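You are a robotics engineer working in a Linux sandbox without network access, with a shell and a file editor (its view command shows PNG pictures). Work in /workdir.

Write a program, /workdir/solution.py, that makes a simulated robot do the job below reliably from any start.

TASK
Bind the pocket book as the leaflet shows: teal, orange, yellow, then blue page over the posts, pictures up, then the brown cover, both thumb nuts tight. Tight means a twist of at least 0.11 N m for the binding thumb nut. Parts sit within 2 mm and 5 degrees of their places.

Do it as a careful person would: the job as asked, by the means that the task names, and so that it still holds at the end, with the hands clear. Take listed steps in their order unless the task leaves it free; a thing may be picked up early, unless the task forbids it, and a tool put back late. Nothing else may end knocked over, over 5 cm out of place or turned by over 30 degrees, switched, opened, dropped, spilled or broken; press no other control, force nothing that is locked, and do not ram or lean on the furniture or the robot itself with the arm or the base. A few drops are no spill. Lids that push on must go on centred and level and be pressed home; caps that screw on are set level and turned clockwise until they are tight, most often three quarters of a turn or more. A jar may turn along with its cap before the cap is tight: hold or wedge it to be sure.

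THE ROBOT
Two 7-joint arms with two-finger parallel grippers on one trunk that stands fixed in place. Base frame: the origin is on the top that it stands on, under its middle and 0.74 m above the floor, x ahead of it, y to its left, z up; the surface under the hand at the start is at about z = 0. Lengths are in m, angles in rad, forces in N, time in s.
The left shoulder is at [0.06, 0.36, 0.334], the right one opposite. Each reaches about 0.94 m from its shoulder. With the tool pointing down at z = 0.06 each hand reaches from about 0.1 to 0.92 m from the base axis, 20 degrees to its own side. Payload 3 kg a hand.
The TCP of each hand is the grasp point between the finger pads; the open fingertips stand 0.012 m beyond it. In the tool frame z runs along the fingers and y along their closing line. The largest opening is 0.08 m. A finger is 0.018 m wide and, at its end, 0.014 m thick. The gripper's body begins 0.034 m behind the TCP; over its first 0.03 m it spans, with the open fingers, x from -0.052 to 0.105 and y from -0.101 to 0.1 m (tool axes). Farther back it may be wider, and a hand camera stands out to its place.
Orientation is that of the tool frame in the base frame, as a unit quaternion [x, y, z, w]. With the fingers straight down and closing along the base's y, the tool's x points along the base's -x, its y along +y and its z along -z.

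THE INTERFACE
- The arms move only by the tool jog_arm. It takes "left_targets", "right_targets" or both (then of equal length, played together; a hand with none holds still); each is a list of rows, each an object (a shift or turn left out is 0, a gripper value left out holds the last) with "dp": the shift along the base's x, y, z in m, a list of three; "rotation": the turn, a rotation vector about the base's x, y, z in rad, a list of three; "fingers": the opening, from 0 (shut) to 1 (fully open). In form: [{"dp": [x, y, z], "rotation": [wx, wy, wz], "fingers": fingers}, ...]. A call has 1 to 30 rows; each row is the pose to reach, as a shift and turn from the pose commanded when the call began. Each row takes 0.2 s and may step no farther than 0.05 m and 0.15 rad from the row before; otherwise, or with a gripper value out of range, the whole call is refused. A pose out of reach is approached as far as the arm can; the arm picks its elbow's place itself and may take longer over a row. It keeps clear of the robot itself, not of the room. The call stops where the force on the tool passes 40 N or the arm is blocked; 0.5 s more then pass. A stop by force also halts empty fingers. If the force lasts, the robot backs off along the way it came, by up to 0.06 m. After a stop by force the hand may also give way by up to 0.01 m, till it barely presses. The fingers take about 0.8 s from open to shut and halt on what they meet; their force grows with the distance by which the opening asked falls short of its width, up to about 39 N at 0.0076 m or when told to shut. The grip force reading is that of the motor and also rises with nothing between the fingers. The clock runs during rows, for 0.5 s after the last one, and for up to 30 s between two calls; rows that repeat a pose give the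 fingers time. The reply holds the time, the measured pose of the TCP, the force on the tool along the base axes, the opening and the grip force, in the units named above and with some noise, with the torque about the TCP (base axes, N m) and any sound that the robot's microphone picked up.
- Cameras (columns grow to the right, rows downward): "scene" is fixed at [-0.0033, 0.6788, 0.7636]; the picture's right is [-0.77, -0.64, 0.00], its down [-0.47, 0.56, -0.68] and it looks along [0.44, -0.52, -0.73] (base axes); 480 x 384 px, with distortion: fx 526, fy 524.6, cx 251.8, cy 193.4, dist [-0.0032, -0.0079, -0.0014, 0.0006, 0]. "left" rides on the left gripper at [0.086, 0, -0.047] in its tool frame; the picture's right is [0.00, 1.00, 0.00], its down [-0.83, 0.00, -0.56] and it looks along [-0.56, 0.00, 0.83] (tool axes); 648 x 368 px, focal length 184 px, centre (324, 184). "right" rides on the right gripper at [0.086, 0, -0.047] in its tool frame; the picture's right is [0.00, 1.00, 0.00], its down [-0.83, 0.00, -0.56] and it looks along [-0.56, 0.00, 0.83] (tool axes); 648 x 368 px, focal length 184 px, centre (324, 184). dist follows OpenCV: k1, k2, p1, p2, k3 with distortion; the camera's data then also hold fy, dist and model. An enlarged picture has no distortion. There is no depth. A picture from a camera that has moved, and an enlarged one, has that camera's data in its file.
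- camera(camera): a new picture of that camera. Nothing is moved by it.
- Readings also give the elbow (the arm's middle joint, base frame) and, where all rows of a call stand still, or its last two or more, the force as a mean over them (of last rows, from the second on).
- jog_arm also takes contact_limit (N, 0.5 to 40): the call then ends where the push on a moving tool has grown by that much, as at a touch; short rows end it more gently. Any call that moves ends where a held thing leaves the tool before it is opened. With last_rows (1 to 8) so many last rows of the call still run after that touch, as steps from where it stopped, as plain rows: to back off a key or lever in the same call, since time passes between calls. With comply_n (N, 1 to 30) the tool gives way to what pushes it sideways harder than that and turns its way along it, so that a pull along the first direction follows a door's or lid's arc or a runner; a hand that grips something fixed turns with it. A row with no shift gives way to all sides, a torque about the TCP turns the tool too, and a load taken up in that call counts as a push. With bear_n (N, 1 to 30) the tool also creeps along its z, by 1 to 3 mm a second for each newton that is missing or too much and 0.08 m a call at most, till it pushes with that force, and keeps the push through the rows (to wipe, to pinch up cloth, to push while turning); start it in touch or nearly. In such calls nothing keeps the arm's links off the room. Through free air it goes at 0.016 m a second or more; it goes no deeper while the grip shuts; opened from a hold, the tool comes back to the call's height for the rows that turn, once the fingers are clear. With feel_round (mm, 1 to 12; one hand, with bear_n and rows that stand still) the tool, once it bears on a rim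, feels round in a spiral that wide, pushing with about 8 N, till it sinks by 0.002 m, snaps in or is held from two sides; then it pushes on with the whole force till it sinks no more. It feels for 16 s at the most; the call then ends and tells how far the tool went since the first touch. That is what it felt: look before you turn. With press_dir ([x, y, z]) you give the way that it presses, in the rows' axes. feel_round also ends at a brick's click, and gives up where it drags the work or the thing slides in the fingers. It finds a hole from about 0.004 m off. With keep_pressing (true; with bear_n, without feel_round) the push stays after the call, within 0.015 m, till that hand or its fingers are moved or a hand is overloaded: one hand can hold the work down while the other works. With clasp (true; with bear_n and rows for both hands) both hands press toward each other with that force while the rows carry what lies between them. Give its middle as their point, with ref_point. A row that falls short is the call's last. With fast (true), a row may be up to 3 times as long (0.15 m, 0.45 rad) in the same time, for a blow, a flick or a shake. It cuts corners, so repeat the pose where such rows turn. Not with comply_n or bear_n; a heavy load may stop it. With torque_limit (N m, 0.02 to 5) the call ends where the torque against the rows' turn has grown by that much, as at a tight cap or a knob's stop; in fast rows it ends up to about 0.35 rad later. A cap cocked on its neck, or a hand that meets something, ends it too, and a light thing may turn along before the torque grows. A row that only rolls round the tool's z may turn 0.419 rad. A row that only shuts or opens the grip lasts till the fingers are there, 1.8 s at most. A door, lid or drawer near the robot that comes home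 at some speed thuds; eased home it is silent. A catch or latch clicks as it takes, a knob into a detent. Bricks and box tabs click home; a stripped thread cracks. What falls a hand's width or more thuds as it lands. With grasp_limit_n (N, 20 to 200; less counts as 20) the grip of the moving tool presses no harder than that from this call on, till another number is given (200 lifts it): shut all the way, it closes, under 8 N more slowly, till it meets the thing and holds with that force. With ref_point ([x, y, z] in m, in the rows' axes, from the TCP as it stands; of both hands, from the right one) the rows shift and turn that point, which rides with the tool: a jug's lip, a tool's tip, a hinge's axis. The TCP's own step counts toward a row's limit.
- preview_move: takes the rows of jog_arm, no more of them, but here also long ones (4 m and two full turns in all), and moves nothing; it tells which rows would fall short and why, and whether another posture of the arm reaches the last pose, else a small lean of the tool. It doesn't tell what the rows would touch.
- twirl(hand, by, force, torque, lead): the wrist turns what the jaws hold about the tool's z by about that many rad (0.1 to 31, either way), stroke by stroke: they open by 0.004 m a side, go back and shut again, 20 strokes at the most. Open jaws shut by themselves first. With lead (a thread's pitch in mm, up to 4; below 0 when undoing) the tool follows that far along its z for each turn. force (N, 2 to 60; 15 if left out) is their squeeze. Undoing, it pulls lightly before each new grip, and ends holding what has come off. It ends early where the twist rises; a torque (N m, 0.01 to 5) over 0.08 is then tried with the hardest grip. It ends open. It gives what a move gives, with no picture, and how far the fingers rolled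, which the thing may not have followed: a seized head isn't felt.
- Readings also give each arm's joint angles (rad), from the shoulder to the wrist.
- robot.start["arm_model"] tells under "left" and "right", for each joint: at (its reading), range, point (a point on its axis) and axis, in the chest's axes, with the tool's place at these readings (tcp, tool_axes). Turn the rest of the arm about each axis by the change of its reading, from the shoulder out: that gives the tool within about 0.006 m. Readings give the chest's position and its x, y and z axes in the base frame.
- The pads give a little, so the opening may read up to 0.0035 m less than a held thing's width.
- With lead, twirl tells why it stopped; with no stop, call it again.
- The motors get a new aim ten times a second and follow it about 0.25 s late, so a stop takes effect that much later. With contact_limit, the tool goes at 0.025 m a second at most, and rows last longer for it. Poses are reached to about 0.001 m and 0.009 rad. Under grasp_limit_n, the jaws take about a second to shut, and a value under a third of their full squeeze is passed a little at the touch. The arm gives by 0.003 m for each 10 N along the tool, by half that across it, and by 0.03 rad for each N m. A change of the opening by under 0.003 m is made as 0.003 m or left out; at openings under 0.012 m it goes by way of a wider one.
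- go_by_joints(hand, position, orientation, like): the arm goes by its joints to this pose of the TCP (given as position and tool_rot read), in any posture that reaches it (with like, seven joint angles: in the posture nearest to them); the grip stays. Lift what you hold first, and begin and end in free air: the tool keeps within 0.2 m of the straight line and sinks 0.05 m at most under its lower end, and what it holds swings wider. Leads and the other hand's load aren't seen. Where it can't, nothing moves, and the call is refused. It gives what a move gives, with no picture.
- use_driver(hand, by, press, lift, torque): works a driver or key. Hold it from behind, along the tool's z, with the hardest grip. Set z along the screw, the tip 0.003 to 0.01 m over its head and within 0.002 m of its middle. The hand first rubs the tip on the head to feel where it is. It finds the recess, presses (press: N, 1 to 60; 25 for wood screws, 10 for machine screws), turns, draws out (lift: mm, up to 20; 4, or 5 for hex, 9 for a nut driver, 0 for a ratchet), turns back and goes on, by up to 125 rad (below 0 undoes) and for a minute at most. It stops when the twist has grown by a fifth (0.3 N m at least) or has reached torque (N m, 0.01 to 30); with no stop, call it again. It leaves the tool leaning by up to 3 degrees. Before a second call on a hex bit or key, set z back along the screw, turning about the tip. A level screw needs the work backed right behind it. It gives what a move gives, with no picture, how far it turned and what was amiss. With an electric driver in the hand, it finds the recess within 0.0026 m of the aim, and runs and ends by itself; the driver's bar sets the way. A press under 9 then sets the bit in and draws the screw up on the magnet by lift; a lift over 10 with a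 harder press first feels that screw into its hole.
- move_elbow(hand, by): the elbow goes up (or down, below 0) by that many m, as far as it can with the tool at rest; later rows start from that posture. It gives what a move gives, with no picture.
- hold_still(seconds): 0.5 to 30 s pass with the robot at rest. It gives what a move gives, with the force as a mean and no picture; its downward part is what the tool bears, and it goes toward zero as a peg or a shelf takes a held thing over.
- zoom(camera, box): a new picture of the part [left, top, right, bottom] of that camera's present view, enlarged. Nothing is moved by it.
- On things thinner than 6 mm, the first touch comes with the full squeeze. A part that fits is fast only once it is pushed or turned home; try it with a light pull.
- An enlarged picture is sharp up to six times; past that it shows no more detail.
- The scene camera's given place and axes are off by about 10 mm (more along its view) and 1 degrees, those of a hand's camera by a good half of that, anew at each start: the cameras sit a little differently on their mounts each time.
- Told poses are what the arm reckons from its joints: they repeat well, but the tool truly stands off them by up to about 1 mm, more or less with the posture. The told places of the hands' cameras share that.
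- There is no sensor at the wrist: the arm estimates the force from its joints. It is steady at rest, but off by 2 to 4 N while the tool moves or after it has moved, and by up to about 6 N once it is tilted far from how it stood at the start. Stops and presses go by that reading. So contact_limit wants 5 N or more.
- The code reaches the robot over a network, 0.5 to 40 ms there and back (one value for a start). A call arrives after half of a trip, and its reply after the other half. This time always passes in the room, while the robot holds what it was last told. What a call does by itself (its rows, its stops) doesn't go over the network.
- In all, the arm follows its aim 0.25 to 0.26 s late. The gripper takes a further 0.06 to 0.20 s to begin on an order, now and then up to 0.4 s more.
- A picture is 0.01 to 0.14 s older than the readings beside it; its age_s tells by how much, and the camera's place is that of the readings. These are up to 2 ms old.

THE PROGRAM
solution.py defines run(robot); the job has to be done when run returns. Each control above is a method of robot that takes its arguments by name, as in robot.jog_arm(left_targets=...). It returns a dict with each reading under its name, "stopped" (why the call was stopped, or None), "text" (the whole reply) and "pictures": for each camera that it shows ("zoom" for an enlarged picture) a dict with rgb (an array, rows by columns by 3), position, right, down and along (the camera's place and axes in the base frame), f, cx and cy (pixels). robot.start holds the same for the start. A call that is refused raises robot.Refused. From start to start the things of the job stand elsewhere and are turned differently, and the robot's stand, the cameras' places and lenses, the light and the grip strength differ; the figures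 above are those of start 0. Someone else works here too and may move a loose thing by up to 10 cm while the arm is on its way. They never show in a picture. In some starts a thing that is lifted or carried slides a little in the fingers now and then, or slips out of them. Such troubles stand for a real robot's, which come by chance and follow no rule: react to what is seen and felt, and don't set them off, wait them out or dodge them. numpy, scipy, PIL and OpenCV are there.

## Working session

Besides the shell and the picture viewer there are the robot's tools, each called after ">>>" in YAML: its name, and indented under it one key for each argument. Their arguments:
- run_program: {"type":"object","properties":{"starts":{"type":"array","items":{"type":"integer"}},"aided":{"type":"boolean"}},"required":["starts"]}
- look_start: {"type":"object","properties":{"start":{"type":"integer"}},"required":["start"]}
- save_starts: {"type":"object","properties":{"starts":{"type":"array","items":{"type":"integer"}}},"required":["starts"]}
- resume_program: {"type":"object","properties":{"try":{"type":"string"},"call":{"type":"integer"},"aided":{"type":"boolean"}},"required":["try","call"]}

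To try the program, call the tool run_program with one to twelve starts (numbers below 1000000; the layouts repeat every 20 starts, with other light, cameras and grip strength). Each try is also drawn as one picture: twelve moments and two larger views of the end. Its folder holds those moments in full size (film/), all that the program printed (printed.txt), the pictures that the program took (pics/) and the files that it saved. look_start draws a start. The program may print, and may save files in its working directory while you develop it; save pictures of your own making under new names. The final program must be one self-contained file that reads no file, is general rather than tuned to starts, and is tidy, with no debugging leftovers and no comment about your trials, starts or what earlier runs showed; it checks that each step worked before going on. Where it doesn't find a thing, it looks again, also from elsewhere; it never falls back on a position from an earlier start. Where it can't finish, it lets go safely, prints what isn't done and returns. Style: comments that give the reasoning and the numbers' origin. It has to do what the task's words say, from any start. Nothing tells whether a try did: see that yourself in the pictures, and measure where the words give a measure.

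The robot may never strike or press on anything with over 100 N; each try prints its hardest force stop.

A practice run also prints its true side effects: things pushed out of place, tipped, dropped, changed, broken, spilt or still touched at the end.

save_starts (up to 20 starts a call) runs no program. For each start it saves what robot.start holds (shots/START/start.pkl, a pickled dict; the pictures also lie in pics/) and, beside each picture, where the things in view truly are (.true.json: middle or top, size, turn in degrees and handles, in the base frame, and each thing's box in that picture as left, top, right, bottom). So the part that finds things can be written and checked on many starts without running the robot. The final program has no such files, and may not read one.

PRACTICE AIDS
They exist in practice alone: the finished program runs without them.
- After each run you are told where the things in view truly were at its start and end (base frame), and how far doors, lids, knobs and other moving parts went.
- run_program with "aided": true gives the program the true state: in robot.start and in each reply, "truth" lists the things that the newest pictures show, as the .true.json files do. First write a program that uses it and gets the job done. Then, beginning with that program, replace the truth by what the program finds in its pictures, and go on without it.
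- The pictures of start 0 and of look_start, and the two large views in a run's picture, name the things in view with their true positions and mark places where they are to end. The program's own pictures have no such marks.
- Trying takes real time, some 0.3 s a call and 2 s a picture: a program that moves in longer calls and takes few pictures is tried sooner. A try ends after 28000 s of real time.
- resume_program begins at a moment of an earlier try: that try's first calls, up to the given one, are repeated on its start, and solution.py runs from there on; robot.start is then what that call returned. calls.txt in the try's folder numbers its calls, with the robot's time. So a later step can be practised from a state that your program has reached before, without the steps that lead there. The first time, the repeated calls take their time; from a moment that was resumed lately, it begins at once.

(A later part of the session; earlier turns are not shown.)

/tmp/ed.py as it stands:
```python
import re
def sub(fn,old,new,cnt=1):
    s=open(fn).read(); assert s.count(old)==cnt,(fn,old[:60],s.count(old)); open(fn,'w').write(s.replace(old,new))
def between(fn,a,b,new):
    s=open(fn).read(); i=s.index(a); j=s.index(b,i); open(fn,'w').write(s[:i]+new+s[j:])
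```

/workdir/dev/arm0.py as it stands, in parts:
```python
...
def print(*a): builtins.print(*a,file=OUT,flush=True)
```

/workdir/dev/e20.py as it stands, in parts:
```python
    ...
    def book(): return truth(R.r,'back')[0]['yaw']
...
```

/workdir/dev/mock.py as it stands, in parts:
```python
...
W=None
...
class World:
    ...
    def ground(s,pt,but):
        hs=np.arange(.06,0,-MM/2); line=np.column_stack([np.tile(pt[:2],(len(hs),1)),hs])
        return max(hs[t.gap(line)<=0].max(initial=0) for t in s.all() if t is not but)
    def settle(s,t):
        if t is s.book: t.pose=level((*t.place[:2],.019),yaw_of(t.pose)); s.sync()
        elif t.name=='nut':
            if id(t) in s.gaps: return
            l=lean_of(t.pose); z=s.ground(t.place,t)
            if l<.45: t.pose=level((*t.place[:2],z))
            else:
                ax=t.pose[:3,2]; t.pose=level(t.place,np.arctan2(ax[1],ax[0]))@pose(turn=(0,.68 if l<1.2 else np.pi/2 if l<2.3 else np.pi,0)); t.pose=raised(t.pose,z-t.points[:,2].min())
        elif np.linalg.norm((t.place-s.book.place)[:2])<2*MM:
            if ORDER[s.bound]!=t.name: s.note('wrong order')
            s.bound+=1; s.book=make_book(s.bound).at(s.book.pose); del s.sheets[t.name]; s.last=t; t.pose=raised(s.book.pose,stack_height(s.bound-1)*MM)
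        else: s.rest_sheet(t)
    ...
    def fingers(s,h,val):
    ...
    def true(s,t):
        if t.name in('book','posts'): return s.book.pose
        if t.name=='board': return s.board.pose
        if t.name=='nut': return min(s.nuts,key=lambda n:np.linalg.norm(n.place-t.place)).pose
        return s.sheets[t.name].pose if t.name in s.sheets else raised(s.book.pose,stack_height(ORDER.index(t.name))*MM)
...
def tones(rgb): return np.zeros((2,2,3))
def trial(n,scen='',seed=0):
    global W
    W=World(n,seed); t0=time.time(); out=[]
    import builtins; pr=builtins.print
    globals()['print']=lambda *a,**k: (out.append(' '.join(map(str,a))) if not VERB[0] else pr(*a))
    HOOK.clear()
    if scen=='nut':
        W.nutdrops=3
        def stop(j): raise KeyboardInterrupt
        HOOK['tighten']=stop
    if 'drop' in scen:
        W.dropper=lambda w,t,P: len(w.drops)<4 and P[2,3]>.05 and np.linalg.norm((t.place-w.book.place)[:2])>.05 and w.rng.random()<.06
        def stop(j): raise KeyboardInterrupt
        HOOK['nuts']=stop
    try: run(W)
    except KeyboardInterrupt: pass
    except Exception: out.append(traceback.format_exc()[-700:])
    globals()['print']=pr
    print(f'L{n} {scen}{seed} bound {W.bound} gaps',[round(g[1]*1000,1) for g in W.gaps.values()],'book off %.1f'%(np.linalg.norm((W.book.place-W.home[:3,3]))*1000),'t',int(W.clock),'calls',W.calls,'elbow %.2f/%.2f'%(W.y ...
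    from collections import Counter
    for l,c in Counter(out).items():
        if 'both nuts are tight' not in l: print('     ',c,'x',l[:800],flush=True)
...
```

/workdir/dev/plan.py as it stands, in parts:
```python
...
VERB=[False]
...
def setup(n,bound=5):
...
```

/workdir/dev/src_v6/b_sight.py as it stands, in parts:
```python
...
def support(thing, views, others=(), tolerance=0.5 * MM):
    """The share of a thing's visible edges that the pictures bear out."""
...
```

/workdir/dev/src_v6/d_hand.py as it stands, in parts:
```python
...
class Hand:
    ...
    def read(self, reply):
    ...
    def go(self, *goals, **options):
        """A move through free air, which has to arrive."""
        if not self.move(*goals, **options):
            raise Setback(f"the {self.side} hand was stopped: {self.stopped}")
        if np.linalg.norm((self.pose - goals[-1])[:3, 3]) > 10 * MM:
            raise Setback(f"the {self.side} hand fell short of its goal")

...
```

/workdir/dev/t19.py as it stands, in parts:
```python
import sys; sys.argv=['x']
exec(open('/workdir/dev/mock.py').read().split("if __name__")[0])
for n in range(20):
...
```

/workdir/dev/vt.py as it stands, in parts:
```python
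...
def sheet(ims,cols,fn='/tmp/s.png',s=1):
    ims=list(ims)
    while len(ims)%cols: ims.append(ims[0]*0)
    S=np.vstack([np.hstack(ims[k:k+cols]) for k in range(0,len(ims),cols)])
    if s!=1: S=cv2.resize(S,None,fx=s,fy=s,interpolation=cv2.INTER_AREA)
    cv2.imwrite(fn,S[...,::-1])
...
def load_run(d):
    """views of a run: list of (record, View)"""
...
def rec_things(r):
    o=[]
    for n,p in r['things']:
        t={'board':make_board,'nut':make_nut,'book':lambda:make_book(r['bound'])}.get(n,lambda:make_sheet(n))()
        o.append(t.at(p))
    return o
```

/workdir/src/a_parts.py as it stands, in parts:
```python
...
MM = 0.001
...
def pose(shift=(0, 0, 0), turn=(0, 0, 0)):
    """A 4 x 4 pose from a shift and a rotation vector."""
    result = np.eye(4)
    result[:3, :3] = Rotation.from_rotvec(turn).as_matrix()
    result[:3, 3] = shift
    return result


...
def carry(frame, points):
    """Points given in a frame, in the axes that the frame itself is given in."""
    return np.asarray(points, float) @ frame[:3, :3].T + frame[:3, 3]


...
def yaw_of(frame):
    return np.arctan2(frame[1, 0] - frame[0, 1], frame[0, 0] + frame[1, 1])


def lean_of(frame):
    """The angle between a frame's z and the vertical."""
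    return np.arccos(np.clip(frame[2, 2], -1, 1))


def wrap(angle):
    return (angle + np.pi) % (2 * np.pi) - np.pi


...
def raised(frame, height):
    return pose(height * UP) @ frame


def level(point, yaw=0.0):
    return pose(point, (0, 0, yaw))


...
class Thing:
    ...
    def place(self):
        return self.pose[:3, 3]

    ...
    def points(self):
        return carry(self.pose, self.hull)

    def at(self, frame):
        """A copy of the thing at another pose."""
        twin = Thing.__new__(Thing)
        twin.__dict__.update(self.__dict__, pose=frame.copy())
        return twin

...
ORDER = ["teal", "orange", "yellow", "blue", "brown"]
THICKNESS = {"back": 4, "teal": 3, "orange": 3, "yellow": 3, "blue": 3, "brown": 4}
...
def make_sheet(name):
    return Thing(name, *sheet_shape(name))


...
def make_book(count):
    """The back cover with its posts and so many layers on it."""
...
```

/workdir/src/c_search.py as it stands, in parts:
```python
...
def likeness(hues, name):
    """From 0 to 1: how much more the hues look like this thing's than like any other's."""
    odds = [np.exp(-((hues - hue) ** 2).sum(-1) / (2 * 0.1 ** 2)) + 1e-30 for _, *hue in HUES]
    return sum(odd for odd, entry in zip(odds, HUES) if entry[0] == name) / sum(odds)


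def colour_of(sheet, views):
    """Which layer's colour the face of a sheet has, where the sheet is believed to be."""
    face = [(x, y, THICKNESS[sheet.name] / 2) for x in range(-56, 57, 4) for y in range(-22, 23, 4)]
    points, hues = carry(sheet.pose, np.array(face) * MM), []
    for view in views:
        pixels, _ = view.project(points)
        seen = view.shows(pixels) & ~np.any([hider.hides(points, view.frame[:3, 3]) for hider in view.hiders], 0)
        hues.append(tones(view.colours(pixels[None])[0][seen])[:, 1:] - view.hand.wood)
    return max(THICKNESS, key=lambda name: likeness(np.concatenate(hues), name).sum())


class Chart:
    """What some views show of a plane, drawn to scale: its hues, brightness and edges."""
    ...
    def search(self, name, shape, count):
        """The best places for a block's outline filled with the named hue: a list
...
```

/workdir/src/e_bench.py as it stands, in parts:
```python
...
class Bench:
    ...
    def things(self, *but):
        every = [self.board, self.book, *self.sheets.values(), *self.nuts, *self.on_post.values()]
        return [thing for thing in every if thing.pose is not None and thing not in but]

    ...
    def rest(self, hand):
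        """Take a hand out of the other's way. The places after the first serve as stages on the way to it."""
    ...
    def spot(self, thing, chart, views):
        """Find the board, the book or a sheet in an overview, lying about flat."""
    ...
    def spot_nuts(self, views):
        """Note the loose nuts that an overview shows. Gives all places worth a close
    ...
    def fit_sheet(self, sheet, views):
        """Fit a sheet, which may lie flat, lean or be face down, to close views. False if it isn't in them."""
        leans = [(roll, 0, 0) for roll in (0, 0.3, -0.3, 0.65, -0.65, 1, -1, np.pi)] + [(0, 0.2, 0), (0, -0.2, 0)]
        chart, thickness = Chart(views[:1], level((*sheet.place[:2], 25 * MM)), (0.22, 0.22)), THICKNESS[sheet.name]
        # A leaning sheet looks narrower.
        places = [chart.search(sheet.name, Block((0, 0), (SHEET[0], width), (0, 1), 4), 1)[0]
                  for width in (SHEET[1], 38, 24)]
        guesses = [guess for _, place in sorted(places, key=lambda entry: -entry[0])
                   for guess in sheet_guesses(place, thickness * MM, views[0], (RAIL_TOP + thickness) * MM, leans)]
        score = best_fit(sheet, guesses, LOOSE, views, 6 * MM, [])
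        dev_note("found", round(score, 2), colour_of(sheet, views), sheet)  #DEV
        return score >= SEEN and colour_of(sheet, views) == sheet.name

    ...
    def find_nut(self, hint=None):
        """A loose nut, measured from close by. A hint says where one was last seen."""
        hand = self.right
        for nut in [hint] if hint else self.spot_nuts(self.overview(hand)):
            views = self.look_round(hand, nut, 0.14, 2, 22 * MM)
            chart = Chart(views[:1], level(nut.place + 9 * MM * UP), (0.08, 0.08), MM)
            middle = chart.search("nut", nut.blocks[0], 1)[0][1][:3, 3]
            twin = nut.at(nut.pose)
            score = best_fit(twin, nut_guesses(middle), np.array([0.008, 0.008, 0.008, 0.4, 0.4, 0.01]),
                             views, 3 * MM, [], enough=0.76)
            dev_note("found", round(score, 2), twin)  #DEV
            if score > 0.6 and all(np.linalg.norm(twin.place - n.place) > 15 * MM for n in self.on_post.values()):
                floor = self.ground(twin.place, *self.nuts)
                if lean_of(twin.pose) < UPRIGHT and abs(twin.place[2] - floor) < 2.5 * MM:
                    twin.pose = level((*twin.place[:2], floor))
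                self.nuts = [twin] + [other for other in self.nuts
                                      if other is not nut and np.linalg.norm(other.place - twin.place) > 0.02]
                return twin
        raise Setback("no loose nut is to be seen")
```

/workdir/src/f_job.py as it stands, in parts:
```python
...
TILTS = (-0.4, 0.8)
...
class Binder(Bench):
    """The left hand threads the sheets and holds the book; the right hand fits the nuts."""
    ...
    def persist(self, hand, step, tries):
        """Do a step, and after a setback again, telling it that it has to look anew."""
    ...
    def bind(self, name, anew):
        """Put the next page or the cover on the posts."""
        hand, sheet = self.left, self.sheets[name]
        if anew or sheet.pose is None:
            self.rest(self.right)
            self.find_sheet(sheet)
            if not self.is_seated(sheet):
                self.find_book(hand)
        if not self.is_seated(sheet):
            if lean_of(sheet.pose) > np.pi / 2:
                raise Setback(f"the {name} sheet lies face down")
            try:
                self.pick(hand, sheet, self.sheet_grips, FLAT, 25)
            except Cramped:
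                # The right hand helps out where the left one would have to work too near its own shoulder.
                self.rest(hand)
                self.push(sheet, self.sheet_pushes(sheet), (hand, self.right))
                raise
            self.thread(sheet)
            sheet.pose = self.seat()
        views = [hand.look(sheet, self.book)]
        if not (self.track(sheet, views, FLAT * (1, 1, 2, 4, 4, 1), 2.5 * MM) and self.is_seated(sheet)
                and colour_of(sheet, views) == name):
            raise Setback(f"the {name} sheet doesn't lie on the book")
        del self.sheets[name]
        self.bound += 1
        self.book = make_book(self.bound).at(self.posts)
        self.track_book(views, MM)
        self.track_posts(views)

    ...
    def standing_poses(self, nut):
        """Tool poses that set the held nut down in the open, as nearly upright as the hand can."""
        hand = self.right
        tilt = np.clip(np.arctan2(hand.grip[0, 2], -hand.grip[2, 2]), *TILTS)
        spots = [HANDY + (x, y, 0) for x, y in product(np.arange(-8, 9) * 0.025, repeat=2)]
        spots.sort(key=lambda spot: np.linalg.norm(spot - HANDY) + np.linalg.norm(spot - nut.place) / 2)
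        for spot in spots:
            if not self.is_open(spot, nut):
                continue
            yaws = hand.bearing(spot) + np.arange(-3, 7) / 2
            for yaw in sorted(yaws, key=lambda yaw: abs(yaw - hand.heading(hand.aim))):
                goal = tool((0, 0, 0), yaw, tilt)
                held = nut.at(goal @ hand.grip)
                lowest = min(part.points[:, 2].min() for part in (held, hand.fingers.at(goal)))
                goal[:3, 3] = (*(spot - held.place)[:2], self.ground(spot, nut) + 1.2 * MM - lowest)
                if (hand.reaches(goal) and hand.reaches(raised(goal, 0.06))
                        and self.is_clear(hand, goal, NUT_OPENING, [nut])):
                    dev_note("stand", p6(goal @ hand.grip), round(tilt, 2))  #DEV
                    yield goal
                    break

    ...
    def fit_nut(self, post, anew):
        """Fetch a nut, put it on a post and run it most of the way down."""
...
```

```bash
cd /workdir; cat > /tmp/e5.py <<'EOF'
import sys; sys.path.insert(0,'/tmp')
from ed import sub,between
C='/workdir/src/c_search.py'; E='/workdir/src/e_bench.py'; F='/workdir/src/f_job.py'
sub(C,'''def colour_of(sheet, views):
    """Which layer's colour the face of a sheet has, where the sheet is believed to be."""
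''','''def has_colour(sheet, views):
    """Whether what lies where a sheet is believed to be has its colour, rather
    than that of the layer that it goes on or of one still to come."""
    rivals = ["back", *ORDER][ORDER.index(sheet.name):]
''')
sub(C,"    return max(THICKNESS, key=lambda name: likeness(np.concatenate(hues), name).sum())","    return max(rivals, key=lambda name: likeness(np.concatenate(hues), name).sum()) == sheet.name")
sub(E,"colour_of(sheet, views) == sheet.name","has_colour(sheet, views)")
sub(E,"colour_of(sheet, views), sheet)","has_colour(sheet, views), sheet)")
sub(F,"colour_of(sheet, views) == name","has_colour(sheet, views)")
EOF
python3 /tmp/e5.py; cat > dev/t36.py <<'EOF'
"""fit_sheet + overview search on recorded dropped sheets"""
import os; os.environ['OMP_NUM_THREADS']='1'; os.environ['OPENBLAS_NUM_THREADS']='1'
exec(open('/workdir/dev/vt.py').read()); exec(open('/workdir/dev/plan.py').read())
import re
def err(s,truth):
    t=[t for t in truth or [] if s.name in t['name']]
    if not t: return ''
    mid=carry(s.pose,(0,0,.002) if s.name=='brown' else (0,-.004,.0015))
    return 'err %s tilt %d/%d yaw %d'%(np.round((mid-t[0]['centre'])*1000,1),np.degrees(lean_of(s.pose)),t[0]['tilt'],np.degrees(wrap(yaw_of(s.pose)-np.radians(t[0]['yaw']+90))))
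for d in sys.argv[1].split(','):
    R=load_run('/workdir/runs/'+d); b,_=setup(int(d.split('start')[1])%20,0)
    calls=[(int(m[1]),m[2]) for m in re.finditer(r'^ *(\d+) +\S+ found \S+ (teal|orange|yellow|blue|brown)@',open('/workdir/runs/%s/dbg.txt'%d).read(),re.M)]
    if '207' in d: calls=calls[:4]
    for c,name in calls[:7]:
        k=[i for i,(r,v) in enumerate(R) if r['call']<=c][-1]; s=make_sheet(name); far=[v for r,v in R[k-4:k-1]]
        t0=time.time(); chart=Chart(far,level((.35,.1,.021)),(.6,1.2)); pl=chart.search(name,s.blocks[0],2); ok=b.spot(s,chart,far)
        print(d,c,name,'spot',[round(float(p[0]),2) for p in pl],err(s,R[k][0]['truth']) if ok else None,end=' | ')
        if '207' in d and name=='yellow': k+=2; s.pose=level((.32,.249,.025))
        elif not ok: s.pose=[t for t in rec_things(R[k][0]) if t.name==name][0].pose
        views=[R[k-1][1],R[k][1]]; ok=b.fit_sheet(s,views)
        print(ok,round(support(s,views),2),err(s,R[k][0]['truth']),'%.0fs'%(time.time()-t0),flush=True)
EOF
(timeout 400 python3 dev/t36.py 043_start207,043_start208,043_start206 > /tmp/f0.txt 2>&1 & timeout 400 python3 dev/t36.py 043_start202,039_start27 > /tmp/f1.txt 2>&1; wait); cat /tmp/f0.txt /tmp/f1.txt | cut -c1-220
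```

```text
043_start207 45 teal spot [1.68, 1.14] err [-0.9  1.2 -2.7] tilt 0/5 yaw 0 | True 0.83 err [-0.2 -0.4  1.4] tilt 5/5 yaw 0 10s
043_start207 119 yellow spot [0.43, 0.37] None | True 0.89 err [-0.  -0.2  0.3] tilt 52/53 yaw 0 11s
043_start207 148 yellow spot [0.63, 0.62] err [  1.3  19.4 -25.8] tilt 0/53 yaw -179 | True 0.86 err [-0.1 -0.2  0.5] tilt 52/53 yaw 0 11s
043_start207 176 yellow spot [0.64, 0.55] err [-12.6  22.1 -23.2] tilt 0/53 yaw 1 | True 0.87 err [ 0.  -0.1  0.5] tilt 52/53 yaw 0 11s
043_start208 44 teal spot [1.63, 1.14] err [-0.4  0.6 -0.8] tilt 0/2 yaw 0 | True 0.81 err [-0.5 -0.2 -0.4] tilt 2/2 yaw 0 10s
043_start208 98 orange spot [1.7, 1.2] err [-0.4  0.4 -2.5] tilt 0/7 yaw -1 | True 0.85 err [-0.4  0.2  0.4] tilt 7/7 yaw 0 10s
043_start206 66 orange spot [1.16, 1.08] err [-16.7 -14.6 -17.9] tilt 0/27 yaw 0 | True 0.81 err [-0.3  0.2  0.4] tilt 25/27 yaw 0 14s
043_start206 162 brown spot [0.82, 0.53] err [-0.2 -1.7 -1.4] tilt 0/19 yaw 0 | True 0.86 err [-0.5  0.2  0.8] tilt 18/19 yaw 0 22s
043_start206 190 brown spot [1.08, 0.67] err [0.5 1.7 1.7] tilt 0/14 yaw 0 | True 0.93 err [-0.4  0.4  0.5] tilt 13/14 yaw 0 21s
043_start206 217 brown spot [1.07, 0.65] err [-0.4  1.5  2.3] tilt 0/14 yaw 0 | True 0.91 err [-0.6 -0.1  0.2] tilt 12/14 yaw 0 21s
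043_start202 44 teal spot [1.31, 1.09] err [  1.5  -8.  -10.3] tilt 0/48 yaw 0 | True 0.9 err [0.1 0.2 0. ] tilt 47/48 yaw 0 11s
043_start202 71 teal spot [1.49, 1.02] err [-0.8  3.1  1.1] tilt 0/15 yaw 1 | True 0.8 err [-0.5  0.7  0.6] tilt 13/15 yaw 0 10s
043_start202 98 teal spot [1.58, 1.09] err [-0.7  1.2  0.4] tilt 0/13 yaw 0 | True 0.81 err [-0.6 -0.4 -0.3] tilt 13/13 yaw 0 11s
043_start202 193 blue spot [1.06, 0.92] err [  0.6 -10.   -6.5] tilt 0/33 yaw -2 | True 0.72 err [-0.2 -0.4  0. ] tilt 32/33 yaw 0 11s
043_start202 219 blue spot [1.51, 1.01] err [-0.6  0.6  2.4] tilt 0/13 yaw 0 | True 0.73 err [-0.6  0.3  0.1] tilt 12/13 yaw 0 11s
043_start202 245 blue spot [1.58, 1.14] err [-0.5  1.4  0.7] tilt 0/15 yaw 0 | True 0.77 err [-0.5  0.2 -0.2] tilt 14/15 yaw 0 11s
039_start27 87 orange spot [1.64, 1.11] err [2.9 1.8 1. ] tilt 0/0 yaw 0 | True 0.89 err [ 0.7  0.2 -0.4] tilt 0/0 yaw 0 11s
039_start27 151 yellow spot [1.43, 1.0] err [-0.5  2.2 -3.6] tilt 1/5 yaw 0 | True 0.83 err [1.  0.2 0.7] tilt 5/5 yaw 0 15s
039_start27 190 yellow spot [1.49, 1.09] err [ 0.1  0.2 -1.7] tilt 0/0 yaw 0 | True 0.75 err [ 0.  -0.1  0.6] tilt 0/0 yaw 0 15s
039_start27 238 yellow spot [1.54, 1.11] err [-0.3  2.1 -2.6] tilt 0/0 yaw 0 | True 0.78 err [0.7 0.1 0.3] tilt 0/0 yaw 0 15s
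039_start27 266 yellow spot [1.43, 1.03] err [ 0.3  0.9 -2.8] tilt 0/0 yaw 0 | True 0.78 err [ 1.2 -0.4  0.3] tilt 0/0 yaw 0 15s
039_start27 296 yellow spot [1.5, 1.09] err [ 1.3  0.9 -2.1] tilt 0/0 yaw 0 | True 0.76 err [1.3 0.5 0.5] tilt 0/0 yaw 0 15s
039_start27 334 yellow spot [1.48, 1.1] err [-0.9  1.9 -2.8] tilt 0/0 yaw 0 | True 0.77 err [ 0.4 -0.3  0.1] tilt 0/0 yaw 0 15s
```

```bash
cd /workdir; cat > dev/t37.py <<'EOF'
"""first survey on recorded runs"""
import os; os.environ['OMP_NUM_THREADS']='1'; os.environ['OPENBLAS_NUM_THREADS']='1'
exec(open('/workdir/dev/vt.py').read()); exec(open('/workdir/dev/plan.py').read())
D=[d for d in sorted(glob.glob('/workdir/runs/0[2-4]*')) if os.path.exists(d+'/views.pkl') and d.split('/')[-1][:3] in('025','039','040','041','043')]
for d in D[int(sys.argv[1])::2]:
    R=load_run(d); n=int(d.split('start')[1])%20; b,N=setup(n,0); true={t.name:t.place.copy() for t in b.things()}
    far=[v for r,v in R[:3]]; wood=R[4][0]['wood']
    for v in far: v.hand.wood=wood
    chart=Chart(far,level((.35,.1,.021)),(.6,1.2)); o=[]
    for t,name in [(b.board,'board'),(b.book,'back')]+[(s,s.name) for s in b.sheets.values()]:
        pl=chart.search(name,t.blocks[0],2); o.append('%s %.2f/%.2f e%d'%(name[:3],pl[0][0],pl[1][0],np.linalg.norm((pl[0][1][:3,3]-true[t.name])[:2])*1000))
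    ks=[i for i,(r,v) in enumerate(R) if r['side']=='right' and r['wood'] is not None and r['tool'][2,3]>.25]
    if ks:
        far=[v for r,v in R[ks[0]:ks[0]+3]]; b,N=setup(n,5); c=b.spot_nuts(far)
        o.append('nuts '+str([int(min(np.linalg.norm((x.place-t['centre'])[:2]) for t in N)*1000) for x in c[:3]])+' %d'%len(b.nuts))
    print(d.split('/')[-1],' '.join(o),flush=True)
EOF
(timeout 300 python3 dev/t37.py 0 > /tmp/f0.txt 2>&1 & timeout 300 python3 dev/t37.py 1 > /tmp/f1.txt 2>&1; wait); cat /tmp/f0.txt /tmp/f1.txt | cut -c1-220
python3 - <<'EOF'
import pickle
for s in (202,206,208):
    R=pickle.load(open(f'/workdir/runs/043_start{s}/views.pkl','rb'))
    seen={}
    for r in R[-14:]:
        for t in r['truth'] or []:
            if 'nut' in t['name']: seen[tuple(round(x,2) for x in t['centre'][:2])]=(t['centre'],t['tilt'])
    print(s,list(seen.values()))
EOF
```

```text
025_start0 boa 1.20/0.84 e4 bac 1.05/0.81 e6 tea 1.62/1.09 e4 ora 1.71/1.18 e6 yel 1.33/1.02 e3 blu 1.72/1.17 e6 bro 1.12/0.69 e4 nuts [2, 2] 2
025_start17 boa 1.20/0.87 e9 bac 1.15/0.86 e9 tea 1.72/1.18 e11 ora 1.74/1.21 e8 yel 1.58/1.14 e11 blu 1.73/1.18 e9 bro 1.14/0.73 e11 nuts [3, 2, 357] 2
039_start21 boa 1.18/0.84 e4 bac 1.18/0.87 e3 tea 1.72/1.17 e7 ora 1.62/1.08 e2 yel 1.56/1.10 e8 blu 1.74/1.17 e3 bro 1.15/0.74 e5 nuts [3, 1, 329] 2
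039_start37 boa 1.07/0.84 e9 bac 1.13/0.82 e7 tea 1.67/1.12 e13 ora 1.73/1.17 e4 yel 1.57/1.09 e16 blu 1.71/1.13 e5 bro 1.01/0.68 e9 nuts [1, 1, 360] 2
040_start24 boa 1.15/0.82 e2 bac 1.17/0.86 e1 tea 1.74/1.16 e3 ora 1.76/1.20 e3 yel 1.56/1.08 e6 blu 1.73/1.16 e3 bro 1.13/0.73 e2 nuts [3, 0, 271] 2
040_start41 boa 1.18/0.90 e4 bac 1.07/0.81 e1 tea 1.72/1.15 e4 ora 1.57/1.04 e6 yel 1.48/1.04 e6 blu 1.74/1.18 e4 bro 1.07/0.68 e3 nuts [0, 0] 2
041_start26 boa 1.10/0.79 e6 bac 1.09/0.82 e4 tea 1.71/1.13 e8 ora 1.70/1.15 e5 yel 1.56/1.04 e10 blu 1.72/1.14 e3 bro 1.11/0.69 e6 nuts [1, 4, 444] 2
041_start61 boa 1.13/0.78 e4 bac 1.10/0.85 e6 tea 1.65/1.13 e5 ora 1.70/1.17 e6 yel 1.53/1.14 e6 blu 1.74/1.19 e6 bro 1.13/0.74 e4 nuts [2, 2] 2
043_start202 boa 1.17/0.88 e9 bac 0.98/0.72 e9 tea 1.60/1.06 e8 ora 1.65/1.10 e13 yel 1.23/0.93 e7 blu 1.72/1.15 e11 bro 1.05/0.69 e8 nuts [1, 3, 333] 2
043_start207 boa 1.15/0.77 e6 bac 1.04/0.82 e5 tea 1.68/1.14 e7 ora 1.30/0.84 e6 yel 1.52/1.06 e9 blu 1.72/1.19 e6 bro 1.14/0.72 e7
025_start1 boa 1.19/0.83 e2 bac 1.12/0.87 e2 tea 1.70/1.14 e2 ora 1.70/1.16 e2 yel 1.53/1.11 e2 blu 1.76/1.20 e2 bro 1.13/0.72 e2 nuts [10, 1, 237] 2
025_start9 boa 1.20/0.91 e8 bac 1.08/0.79 e6 tea 1.65/1.10 e6 ora 1.70/1.15 e9 yel 1.16/0.86 e8 blu 1.74/1.16 e7 bro 1.10/0.68 e6 nuts [1, 2] 2
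039_start27 boa 1.14/0.87 e2 bac 1.02/0.83 e4 tea 1.61/1.12 e4 ora 1.12/0.77 e4 yel 1.31/1.04 e3 blu 1.67/1.19 e4 bro 1.08/0.70 e4
039_start38 boa 1.17/0.92 e3 bac 1.07/0.81 e2 tea 1.73/1.16 e5 ora 1.59/1.05 e2 yel 1.51/1.09 e6 blu 1.75/1.19 e2 bro 1.06/0.66 e3 nuts [0, 1] 2
040_start27 boa 1.14/0.86 e2 bac 0.99/0.82 e4 tea 1.62/1.13 e4 ora 1.12/0.76 e4 yel 1.33/1.06 e5 blu 1.67/1.21 e3 bro 1.07/0.69 e4 nuts [0, 4] 2
040_start58 boa 1.08/0.85 e6 bac 1.13/0.84 e4 tea 1.60/1.08 e9 ora 1.38/0.94 e8 yel 1.43/1.06 e13 blu 1.69/1.15 e6 bro 1.02/0.65 e6 nuts [1, 1] 2
041_start28 boa 1.20/0.88 e2 bac 1.12/0.84 e3 tea 1.68/1.11 e4 ora 1.72/1.17 e3 yel 1.56/1.11 e5 blu 1.71/1.15 e3 bro 1.16/0.74 e2 nuts [1, 1, 336] 2
041_start78 boa 1.19/0.87 e4 bac 1.13/0.84 e6 tea 1.69/1.13 e4 ora 1.64/1.07 e6 yel 1.48/1.08 e6 blu 1.69/1.12 e6 bro 1.08/0.68 e6 nuts [3, 1] 2
043_start206 boa 1.17/0.82 e2 bac 1.10/0.84 e0 tea 1.62/1.07 e2 ora 1.45/1.00 e4 yel 1.54/1.07 e2 blu 1.72/1.16 e2 bro 1.15/0.73 e2 nuts [1, 2, 16] 2
043_start208 boa 1.10/0.85 e6 bac 0.96/0.77 e8 tea 1.62/1.12 e8 ora 1.68/1.19 e7 yel 1.35/1.05 e9 blu 1.68/1.17 e7 bro 1.05/0.69 e8 nuts [3, 0, 328] 2
202 [([0.335, -0.105, 0.016], 0), ([0.418, -0.158, 0.016], 0), ([0.314, 0.207, 0.016], 0), ([0.284, 0.145, 0.067], 0)]
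206 [([0.252, 0.037, 0.05], 90), ([0.356, -0.377, 0.007], 0), ([0.336, -0.106, 0.016], 0), ([0.254, 0.048, 0.05], 90), ([0.233, 0.044, 0.068], 1)]
208 [([0.335, -0.08, 0.016], 0), ([0.521, -0.117, 0.007], 0), ([0.229, 0.236, 0.016], 180), ([0.231, 0.19, 0.068], 1)]
```

```bash
cd /workdir; timeout 250 python3 dev/mock.py 3 nut -v > /tmp/mn.txt 2>&1; grep -n "" /tmp/mn.txt | grep -v "track\|posts\|book 0\|spot\| nuts " | sed -n '/STAGE nuts/,$p' | cut -c1-170 | sed -n 1,90p
```

```text
(no output)
```

```bash
cd /workdir; cat > dev/t38.py <<'EOF'
"""mock: one nut lies at a given offset from the book, in a given lean. t38.py layout,dx,dy,lean[,yaw] ... [-v]"""
import sys
A=[a for a in sys.argv[1:] if a!='-v']
src=open('/workdir/dev/mock.py').read().split("def trial(")[0].replace("np.pi/2 if l<2.3","np.pi/2 if l<1.95")
exec(src)
for a in A:
    n,dx,dy,lean,*yaw=map(float,a.split(',')); W=World(int(n),0); t0=time.time()
    b=Binder(W); s,_=setup(int(n),5)
    W.bound=5; W.book=make_book(5).at(W.book.pose); W.sheets={}
    b.board,b.book,b.posts,b.home,b.leaflet,b.bound,b.sheets=s.board,s.book,s.posts,s.home,s.leaflet,5,{}
    t=W.nuts[0]; W.nuts[:]=[t]; t.pose=level(W.book.place+(dx*MM,dy*MM,0),np.radians(sum(yaw)))@pose(turn=(0,np.radians(lean),0))
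    t.pose=raised(t.pose,W.ground(carry(t.pose,(0,0,.008)),t)-t.points[:,2].min())
    class Done(Exception): pass
    def rd(p): raise Done
    b.run_down=rd; out=[]; puts=[]
    _pd=b.put_down
    def pd(h,g): _pd(h,g); puts.append(int(np.degrees(lean_of(t.pose))+.5))
    b.put_down=pd
    import builtins; globals()['print']=lambda *a,**k: (out.append(' '.join(map(str,a))[9:60]) if not VERB[0] else builtins.print(*a,flush=True))
    for h in (b.left,b.right): h.go(raised(h.aim,.06)); b.rest(h); h.wood=np.zeros(2)
    try: b.persist(b.right,lambda anew:b.fit_nut(0,anew),3)
    except Done: res='OK'
    except Setback as e: res='FAIL'
    builtins.print(a,res,'t',int(W.clock),'cpu %d'%(time.time()-t0),puts,out,W.warn or '',flush=True)
EOF
timeout 200 python3 dev/t38.py 8,-40,60,180 -v | grep -v "track\|posts\|book 0\|spot\| nuts " | cut -c1-170 | head -50
```

```text
  6   6.2    swivel right [ 0.55 -0.38 -0.36  2.27 -0.14  1.24  0.26] [ 0.03 -0.41  0.66]
  7   8.2    raised [ 0.14 -0.36  0.    2.27  0.    1.23  0.14] [ 0.03 -0.36  0.66] [-0.  0.  0. -0. -0.  0.]
  7   8.2 book miss 0.0
 18  20.2 found 0.8 nut@[230.  234.9  23.    0.  180.    0. ]
 22  27.8 grip [ -0.95   3.56  -1.36  17.91 -13.74 103.85] 0.038 at [230.82 238.65  24.43 132.15 101.4  -22.79]
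 27  33.9 stand [335.   -55.    25.68 110.62  29.91   0.16] 0.8
 27  33.9    swivel right [ 0.59  1.12  0.93  1.53 -0.84  1.33 -2.71] [ 0.28 -0.13  0.43]
 28  35.9    raised [ 1.29  0.81  0.    1.58 -0.01  1.1  -3.15] [ 0.14 -0.09  0.49] [0. 0. 0. 0. 0. 0.]
 39  51.7 found 0.8 nut@[335.  -55.   23.  174.2  45.5   0. ]
 43  55.9 grip [ -2.61   2.61  -1.36  23.01  -9.53 133.39] 0.038 at [ 338.39  -56.74   24.38 -166.84   44.3    28.78]
 48  61.8 stand [335.   -55.    25.66  99.88  57.96 -19.03] 0.8
 59  75.4 found 0.8 nut@[335.  -55.   23.  174.2  45.5   0. ]
 63  80.2 grip [ -0.95   3.56  -1.36  17.91 -13.74 103.85] 0.038 at [338.84 -55.07  24.38 177.34   0.4  -30.59]
 68  86.1 stand [335.   -55.    25.68 110.62  29.91   0.16] 0.8
 79 100.1 found 0.8 nut@[334.9 -54.8  22.8 174.2  45.5   0. ]
 83 103.5 grip [ -1.5    0.4   -1.89  11.67  -1.54 164.62] 0.038 at [ 335.67  -56.2    24.86 -152.3    87.47   10.8 ]
 88 109.4 stand [335.   -55.    26.93  91.42  91.83 -32.85] 0.8
 99 122.4 found 0.8 nut@[335.  -54.8  22.9 174.2  45.5   0. ]
103 128.0 grip [ 0.4   1.5  -1.89  5.31 -6.92 74.87] 0.038 at [336.5  -54.1   24.85 171.32  46.32 -12.15]
108 133.9 stand [335.   -55.    26.93 126.95   0.28  16.86] 0.8
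119 148.5 found 0.8 nut@[334.9 -55.2  23.  174.2  45.5   0. ]
123 151.5 grip [   3.56    0.95   -1.36   28.07    3.7  -162.77] 0.038 at [ 334.99  -51.26   24.3   116.93 -116.41   20.17]
128 157.4 stand [ 335.    -55.     27.61   -2.96 -138.43  -15.04] -0.4
Setback: the nut doesn't get onto its post
133 165.4 SETBACK the nut doesn't get onto its post
134 166.5    swivel right [ 2.06  0.54 -1.29  2.48  1.03  1.08 -2.87] [ 0.05 -0.16  0.59]
135 168.5    raised [ 0.75  0.14 -0.    2.54  0.52  0.74 -2.53] [ 0.15 -0.28  0.64] [-0.  0.  0. -0.  0. -0.]
147 180.1 book miss 0.1
158 193.9 found 0.8 nut@[ 334.9  -55.1   23.1   -0.  -180.    -0. ]
162 201.1 grip [  0.95  -3.56  -1.36 -12.8  -16.68 -74.23] 0.038 at [336.71 -51.96  24.31 147.86  81.21 -25.5 ]
167 207.0 stand [335.   -55.    25.68 -39.5  146.1  -97.18] 0.8
178 222.4 found 0.8 nut@[335.  -54.8  22.9 178.4  23.9   0. ]
182 225.6 grip [   1.1     1.1    -1.89    9.55    3.96 -134.72] 0.038 at [ 335.8   -53.42   25.02   86.77 -149.52    6.15]
187 231.5 stand [ 335.    -55.     27.59   36.19 -147.61  -21.87] -0.4
198 246.1 found 0.2 nut@[346.9 -61.8  28.6   0.    0.    0. ]
Setback: no loose nut is to be seen
198 246.1 SETBACK no loose nut is to be seen
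211 259.2 book miss 0.1
216 265.0    swivel right [ 1.32  0.02 -0.87  2.05  0.27  1.63  0.39] [ 0.14 -0.32  0.65]
217 267.0    raised [ 0.46  0.01 -0.    2.05  0.25  1.62  0.4 ] [ 0.14 -0.32  0.65] [ 0.  0. -0. -0.  0.  0.]
223 274.2 found 0.8 nut@[ 335.  -55.   23.   -0. -180.   -0.]
227 277.6 grip [  2.61  -2.61  -1.36 -23.01   9.53 133.39] 0.038 at [ 338.37  -53.19   24.22   38.31 -156.23    6.61]
232 283.5 stand [ 335.    -55.     27.59  -71.64 -118.18   12.79] -0.4
243 299.1 found 0.2 nut@[346.9 -61.9  28.6   0.    0.    0. ]
Setback: no loose nut is to be seen
243 299.1 SETBACK no loose nut is to be seen
8,-40,60,180 FAIL t 300 cpu 26 [180, 180, 180, 180, 180, 180, 180, 180, 180] [] 
```

```bash
cd /workdir; cat > /tmp/e6.py <<'EOF'
import sys; sys.path.insert(0,'/tmp')
from ed import sub,between
F='/workdir/src/f_job.py'
sub(F,'''        tilt = np.clip(np.arctan2(hand.grip[0, 2], -hand.grip[2, 2]), *TILTS)
''','''        pitch = np.arctan2(hand.grip[0, 2], -hand.grip[2, 2])
        tilt = np.clip(pitch, *TILTS)
        # From a lean of 2 rad on, a nut tips back onto its top. To get well past
        # that, the hand leans farther and so has to let go from about 10 mm up.
        if abs(pitch - tilt) > 1.7:
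            tilt = np.clip(pitch, -0.55, 1.05)
''')
sub(F,'''                lowest = min(part.points[:, 2].min() for part in (held, hand.fingers.at(goal)))
''','''                parts = [held, hand.fingers.at(goal), hand.palm.at(raised(goal, -2 * MM))]
                lowest = min(part.points[:, 2].min() for part in parts)
''')
EOF
python3 /tmp/e6.py; timeout 200 python3 dev/t38.py 8,-40,60,180 -v | grep -v "track\|posts\|book 0\|spot\| nuts " | cut -c1-170 | head -40;  (timeout 300 python3 dev/t38.py 3,0,0,180 7,10,-62,180 6,-17,74,90,30 16,-85,0,180 2,-8,81,180 17,20,-36,90,10 > /tmp/f0.txt 2>&1 & timeout 300 python3 dev/t38.py 3,-10,-5,90,80 7,30,55,90,100 8,-70,40,180 12,90,20,180 1,-20,-70,39,20 18,-115,10,180 > /tmp/f1.txt 2>&1; wait); cut -c1-250 /tmp/f0.txt /tmp/f1.txt
```

```text
  6   6.2    swivel right [ 0.55 -0.38 -0.36  2.27 -0.14  1.24  0.26] [ 0.03 -0.41  0.66]
  7   8.2    raised [ 0.14 -0.36  0.    2.27  0.    1.23  0.14] [ 0.03 -0.36  0.66] [-0.  0.  0. -0. -0.  0.]
  7   8.2 book miss 0.0
 18  20.2 found 0.8 nut@[230.  234.9  23.    0.  180.    0. ]
 22  27.8 grip [ -0.95   3.56  -1.36  17.91 -13.74 103.85] 0.038 at [230.82 238.65  24.43 132.15 101.4  -22.79]
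 27  33.9 stand [335.   -55.    33.44  96.79  26.17   0.19] 1.05
 27  33.9    swivel right [ 0.59  1.12  0.93  1.53 -0.84  1.33 -2.71] [ 0.28 -0.13  0.43]
 28  35.9    raised [ 1.29  0.81  0.    1.58 -0.01  1.1  -3.15] [ 0.14 -0.09  0.49] [0. 0. 0. 0. 0. 0.]
 39  52.3 found 0.2 nut@[337.1 -62.2  34.4   0.    0.    0. ]
Setback: no loose nut is to be seen
 39  52.3 SETBACK no loose nut is to be seen
 39  52.3    swivel right [ 2.12  0.32 -1.14  2.63  0.69  0.47 -1.21] [ 0.06 -0.21  0.62]
 40  54.3    raised [ 0.85  0.11 -0.    2.67  0.    0.36 -0.72] [ 0.14 -0.27  0.64] [-0.  0.  0. -0. -0. -0.]
 52  65.9 book miss 0.2
 63  78.3 found 0.8 nut@[335.  -55.   19.7  54.3  79.7 -62.6]
 67  81.5 grip [ -9.     0.     8.74 125.41  -0.   129.12] 0.038 at [ 337.38  -63.33   28.77  142.23 -108.63    2.08]
 72  87.4 stand [335.   -55.    14.93  29.8   39.02 -70.48] 0.8
 83 101.2 found 0.8 nut@[335.1 -55.1  12.7  37.6  10.3   0. ]
 87 104.0 grip [ -9.26   0.    14.94 157.96  -0.    86.3 ] 0.038 at [ 335.57  -57.17   30.24  133.14 -101.69   21.49]
 92 109.9 stand [335.   -55.    11.37   7.47   9.78 -74.48] 0.8
103 123.5 found 0.8 nut@[334.9 -54.7   9.2   0.    0.    0. ]
107 125.7 grip [  -0.     -0.     18.   -127.28  127.28    0.  ] 0.038 at [ 335.15  -54.69   27.04 -127.28  127.28    0.  ]
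114 136.1 held nut [   0.09    0.06   17.99  127.28 -127.28   -0.  ] 0.0
117 138.4 touch 0 0.005 -0.13 touch
120 141.7 touch 0.0 0 -3.03 touch
8,-40,60,180 OK t 141 cpu 6 [90, 39, 0] [] 
3,0,0,180 OK t 134 cpu 8 [90, 39, 0] ['no loose nut is to be seen'] 
7,10,-62,180 OK t 133 cpu 7 [90, 39, 0] ['no loose nut is to be seen'] 
6,-17,74,90,30 OK t 88 cpu 4 [39, 0] [] 
16,-85,0,180 OK t 190 cpu 11 [180, 90, 39, 0] ['no loose nut is to be seen', 'no loose nut is to be seen'] 
2,-8,81,180 OK t 134 cpu 6 [90, 39, 0] ['no loose nut is to be seen'] 
17,20,-36,90,10 FAIL t 65 cpu 10 [] ['there is no room for the fingers at the nut', 'there is no room for the fingers at the nut', 'there is no room for the fingers at the nut'] 
3,-10,-5,90,80 OK t 87 cpu 3 [39, 0] [] 
7,30,55,90,100 OK t 97 cpu 4 [39, 0] [] {'right HITS fingers': 28}
8,-70,40,180 OK t 138 cpu 6 [90, 39, 0] ['no loose nut is to be seen'] 
12,90,20,180 OK t 137 cpu 5 [90, 39, 0] ['no loose nut is to be seen'] 
1,-20,-70,39,20 OK t 63 cpu 2 [0] [] 
18,-115,10,180 OK t 134 cpu 6 [90, 39, 0] ['no loose nut is to be seen'] 
```

```bash
cd /workdir; cat > /tmp/e7.py <<'EOF'
import sys; sys.path.insert(0,'/tmp')
from ed import sub,between
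E='/workdir/src/e_bench.py'
sub(E,'''        hand = self.right
        for nut in [hint] if hint else''','''        hand = self.right
        if hint:
            middle = carry(hint.pose, (0, 0, 8 * MM))
            hint.pose = level((*middle[:2], self.ground(middle, hint)))
        for nut in [hint] if hint else''')
sub(E,"A hint says where one was last seen.","A hint is one that has just been let go.")
EOF
python3 /tmp/e7.py; timeout 200 python3 dev/t38.py 7,30,55,90,100 -v | grep -v "track\|posts\|book 0\|spot\| nuts " | cut -c1-170 | head -24;  (timeout 300 python3 dev/t38.py 17,20,-47,90,10 17,0,38,0 3,0,38,90,0 3,73,0,180 6,-20,-46,90,90 8,-40,60,180 > /tmp/f0.txt 2>&1 & timeout 300 python3 dev/t38.py 7,0,38,180 7,-72,10,90,90 4,38,54,180 14,22,75,90,0 16,0,-54,90,90 > /tmp/f1.txt 2>&1; wait); cut -c1-250 /tmp/f0.txt /tmp/f1.txt
```

```text
  6   7.4 book miss 0.0
 17  19.6 found 0.8 nut@[350.  280.   19.9 -84.4  45.   59. ]
 22  30.3 grip [ -8.39   0.    12.26   0.   111.25   0.  ] 0.038 at [ 347.79  291.99   28.12  126.17 -105.87   23.66]
 27  36.2 stand [385.   -55.    14.93 -61.95  12.16 146.53] -0.4
 28  36.9 !! right HITS fingers
 28  36.9   at [ 348.  292.   74.  126. -106.   24.] -1
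 38  51.0 found 0.8 nut@[384.9 -54.9  12.6 -14.7 -36.1   0. ]
 42  57.4 grip [ -5.08   0.    16.43 171.96  -0.    53.19] 0.038 at [378.99 -52.56  28.63  33.81 172.21  -1.35]
 47  63.3 stand [385.   -55.    10.2   -0.    -0.   165.89] 0.6
 58  77.1 found 0.8 nut@[385.  -55.2   9.    0.    0.    0. ]
 62  79.3 grip [ -0.   0.  18.   0. 180.   0.] 0.038 at [385.   -55.2   26.98   0.   180.     0.  ]
 70  92.8 held nut [  -0.04    0.01   17.91   -0.   -180.     -0.  ] 0.0
 73  94.9 touch 0 0.005 0.05 touch
 76  98.0 touch 0.0 0 -2.85 touch
7,30,55,90,100 OK t 98 cpu 4 [39, 0] [] {'right HITS fingers': 28}
17,20,-47,90,10 FAIL t 65 cpu 8 [] ['there is no room for the fingers at the nut', 'there is no room for the fingers at the nut', 'there is no room for the fingers at the nut'] 
17,0,38,0 OK t 36 cpu 0 [] [] 
3,0,38,90,0 FAIL t 98 cpu 11 [] ['there is no room for the fingers at the nut', 'there is no room for the fingers at the nut', 'there is no room for the fingers at the nut'] 
3,73,0,180 OK t 109 cpu 8 [90, 39, 0] [] 
6,-20,-46,90,90 FAIL t 61 cpu 22 [] ['there is no room for the fingers at the nut', 'there is no room for the fingers at the nut', 'there is no room for the fingers at the nut'] 
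8,-40,60,180 OK t 117 cpu 8 [90, 39, 0] [] 
7,0,38,180 OK t 132 cpu 7 [180, 90, 39, 0] [] 
7,-72,10,90,90 OK t 124 cpu 6 [39, 0] ['there is no room for the fingers at the nut'] 
Traceback (most recent call last):
  File "/workdir/dev/t38.py", line 20, in <module>
    for h in (b.left,b.right): h.go(raised(h.aim,.06)); b.rest(h); h.wood=np.zeros(2)
                                                        ~~~~~~^^^
  File "src", line 963, in rest
Setback: the left hand has no clear way to its rest
```

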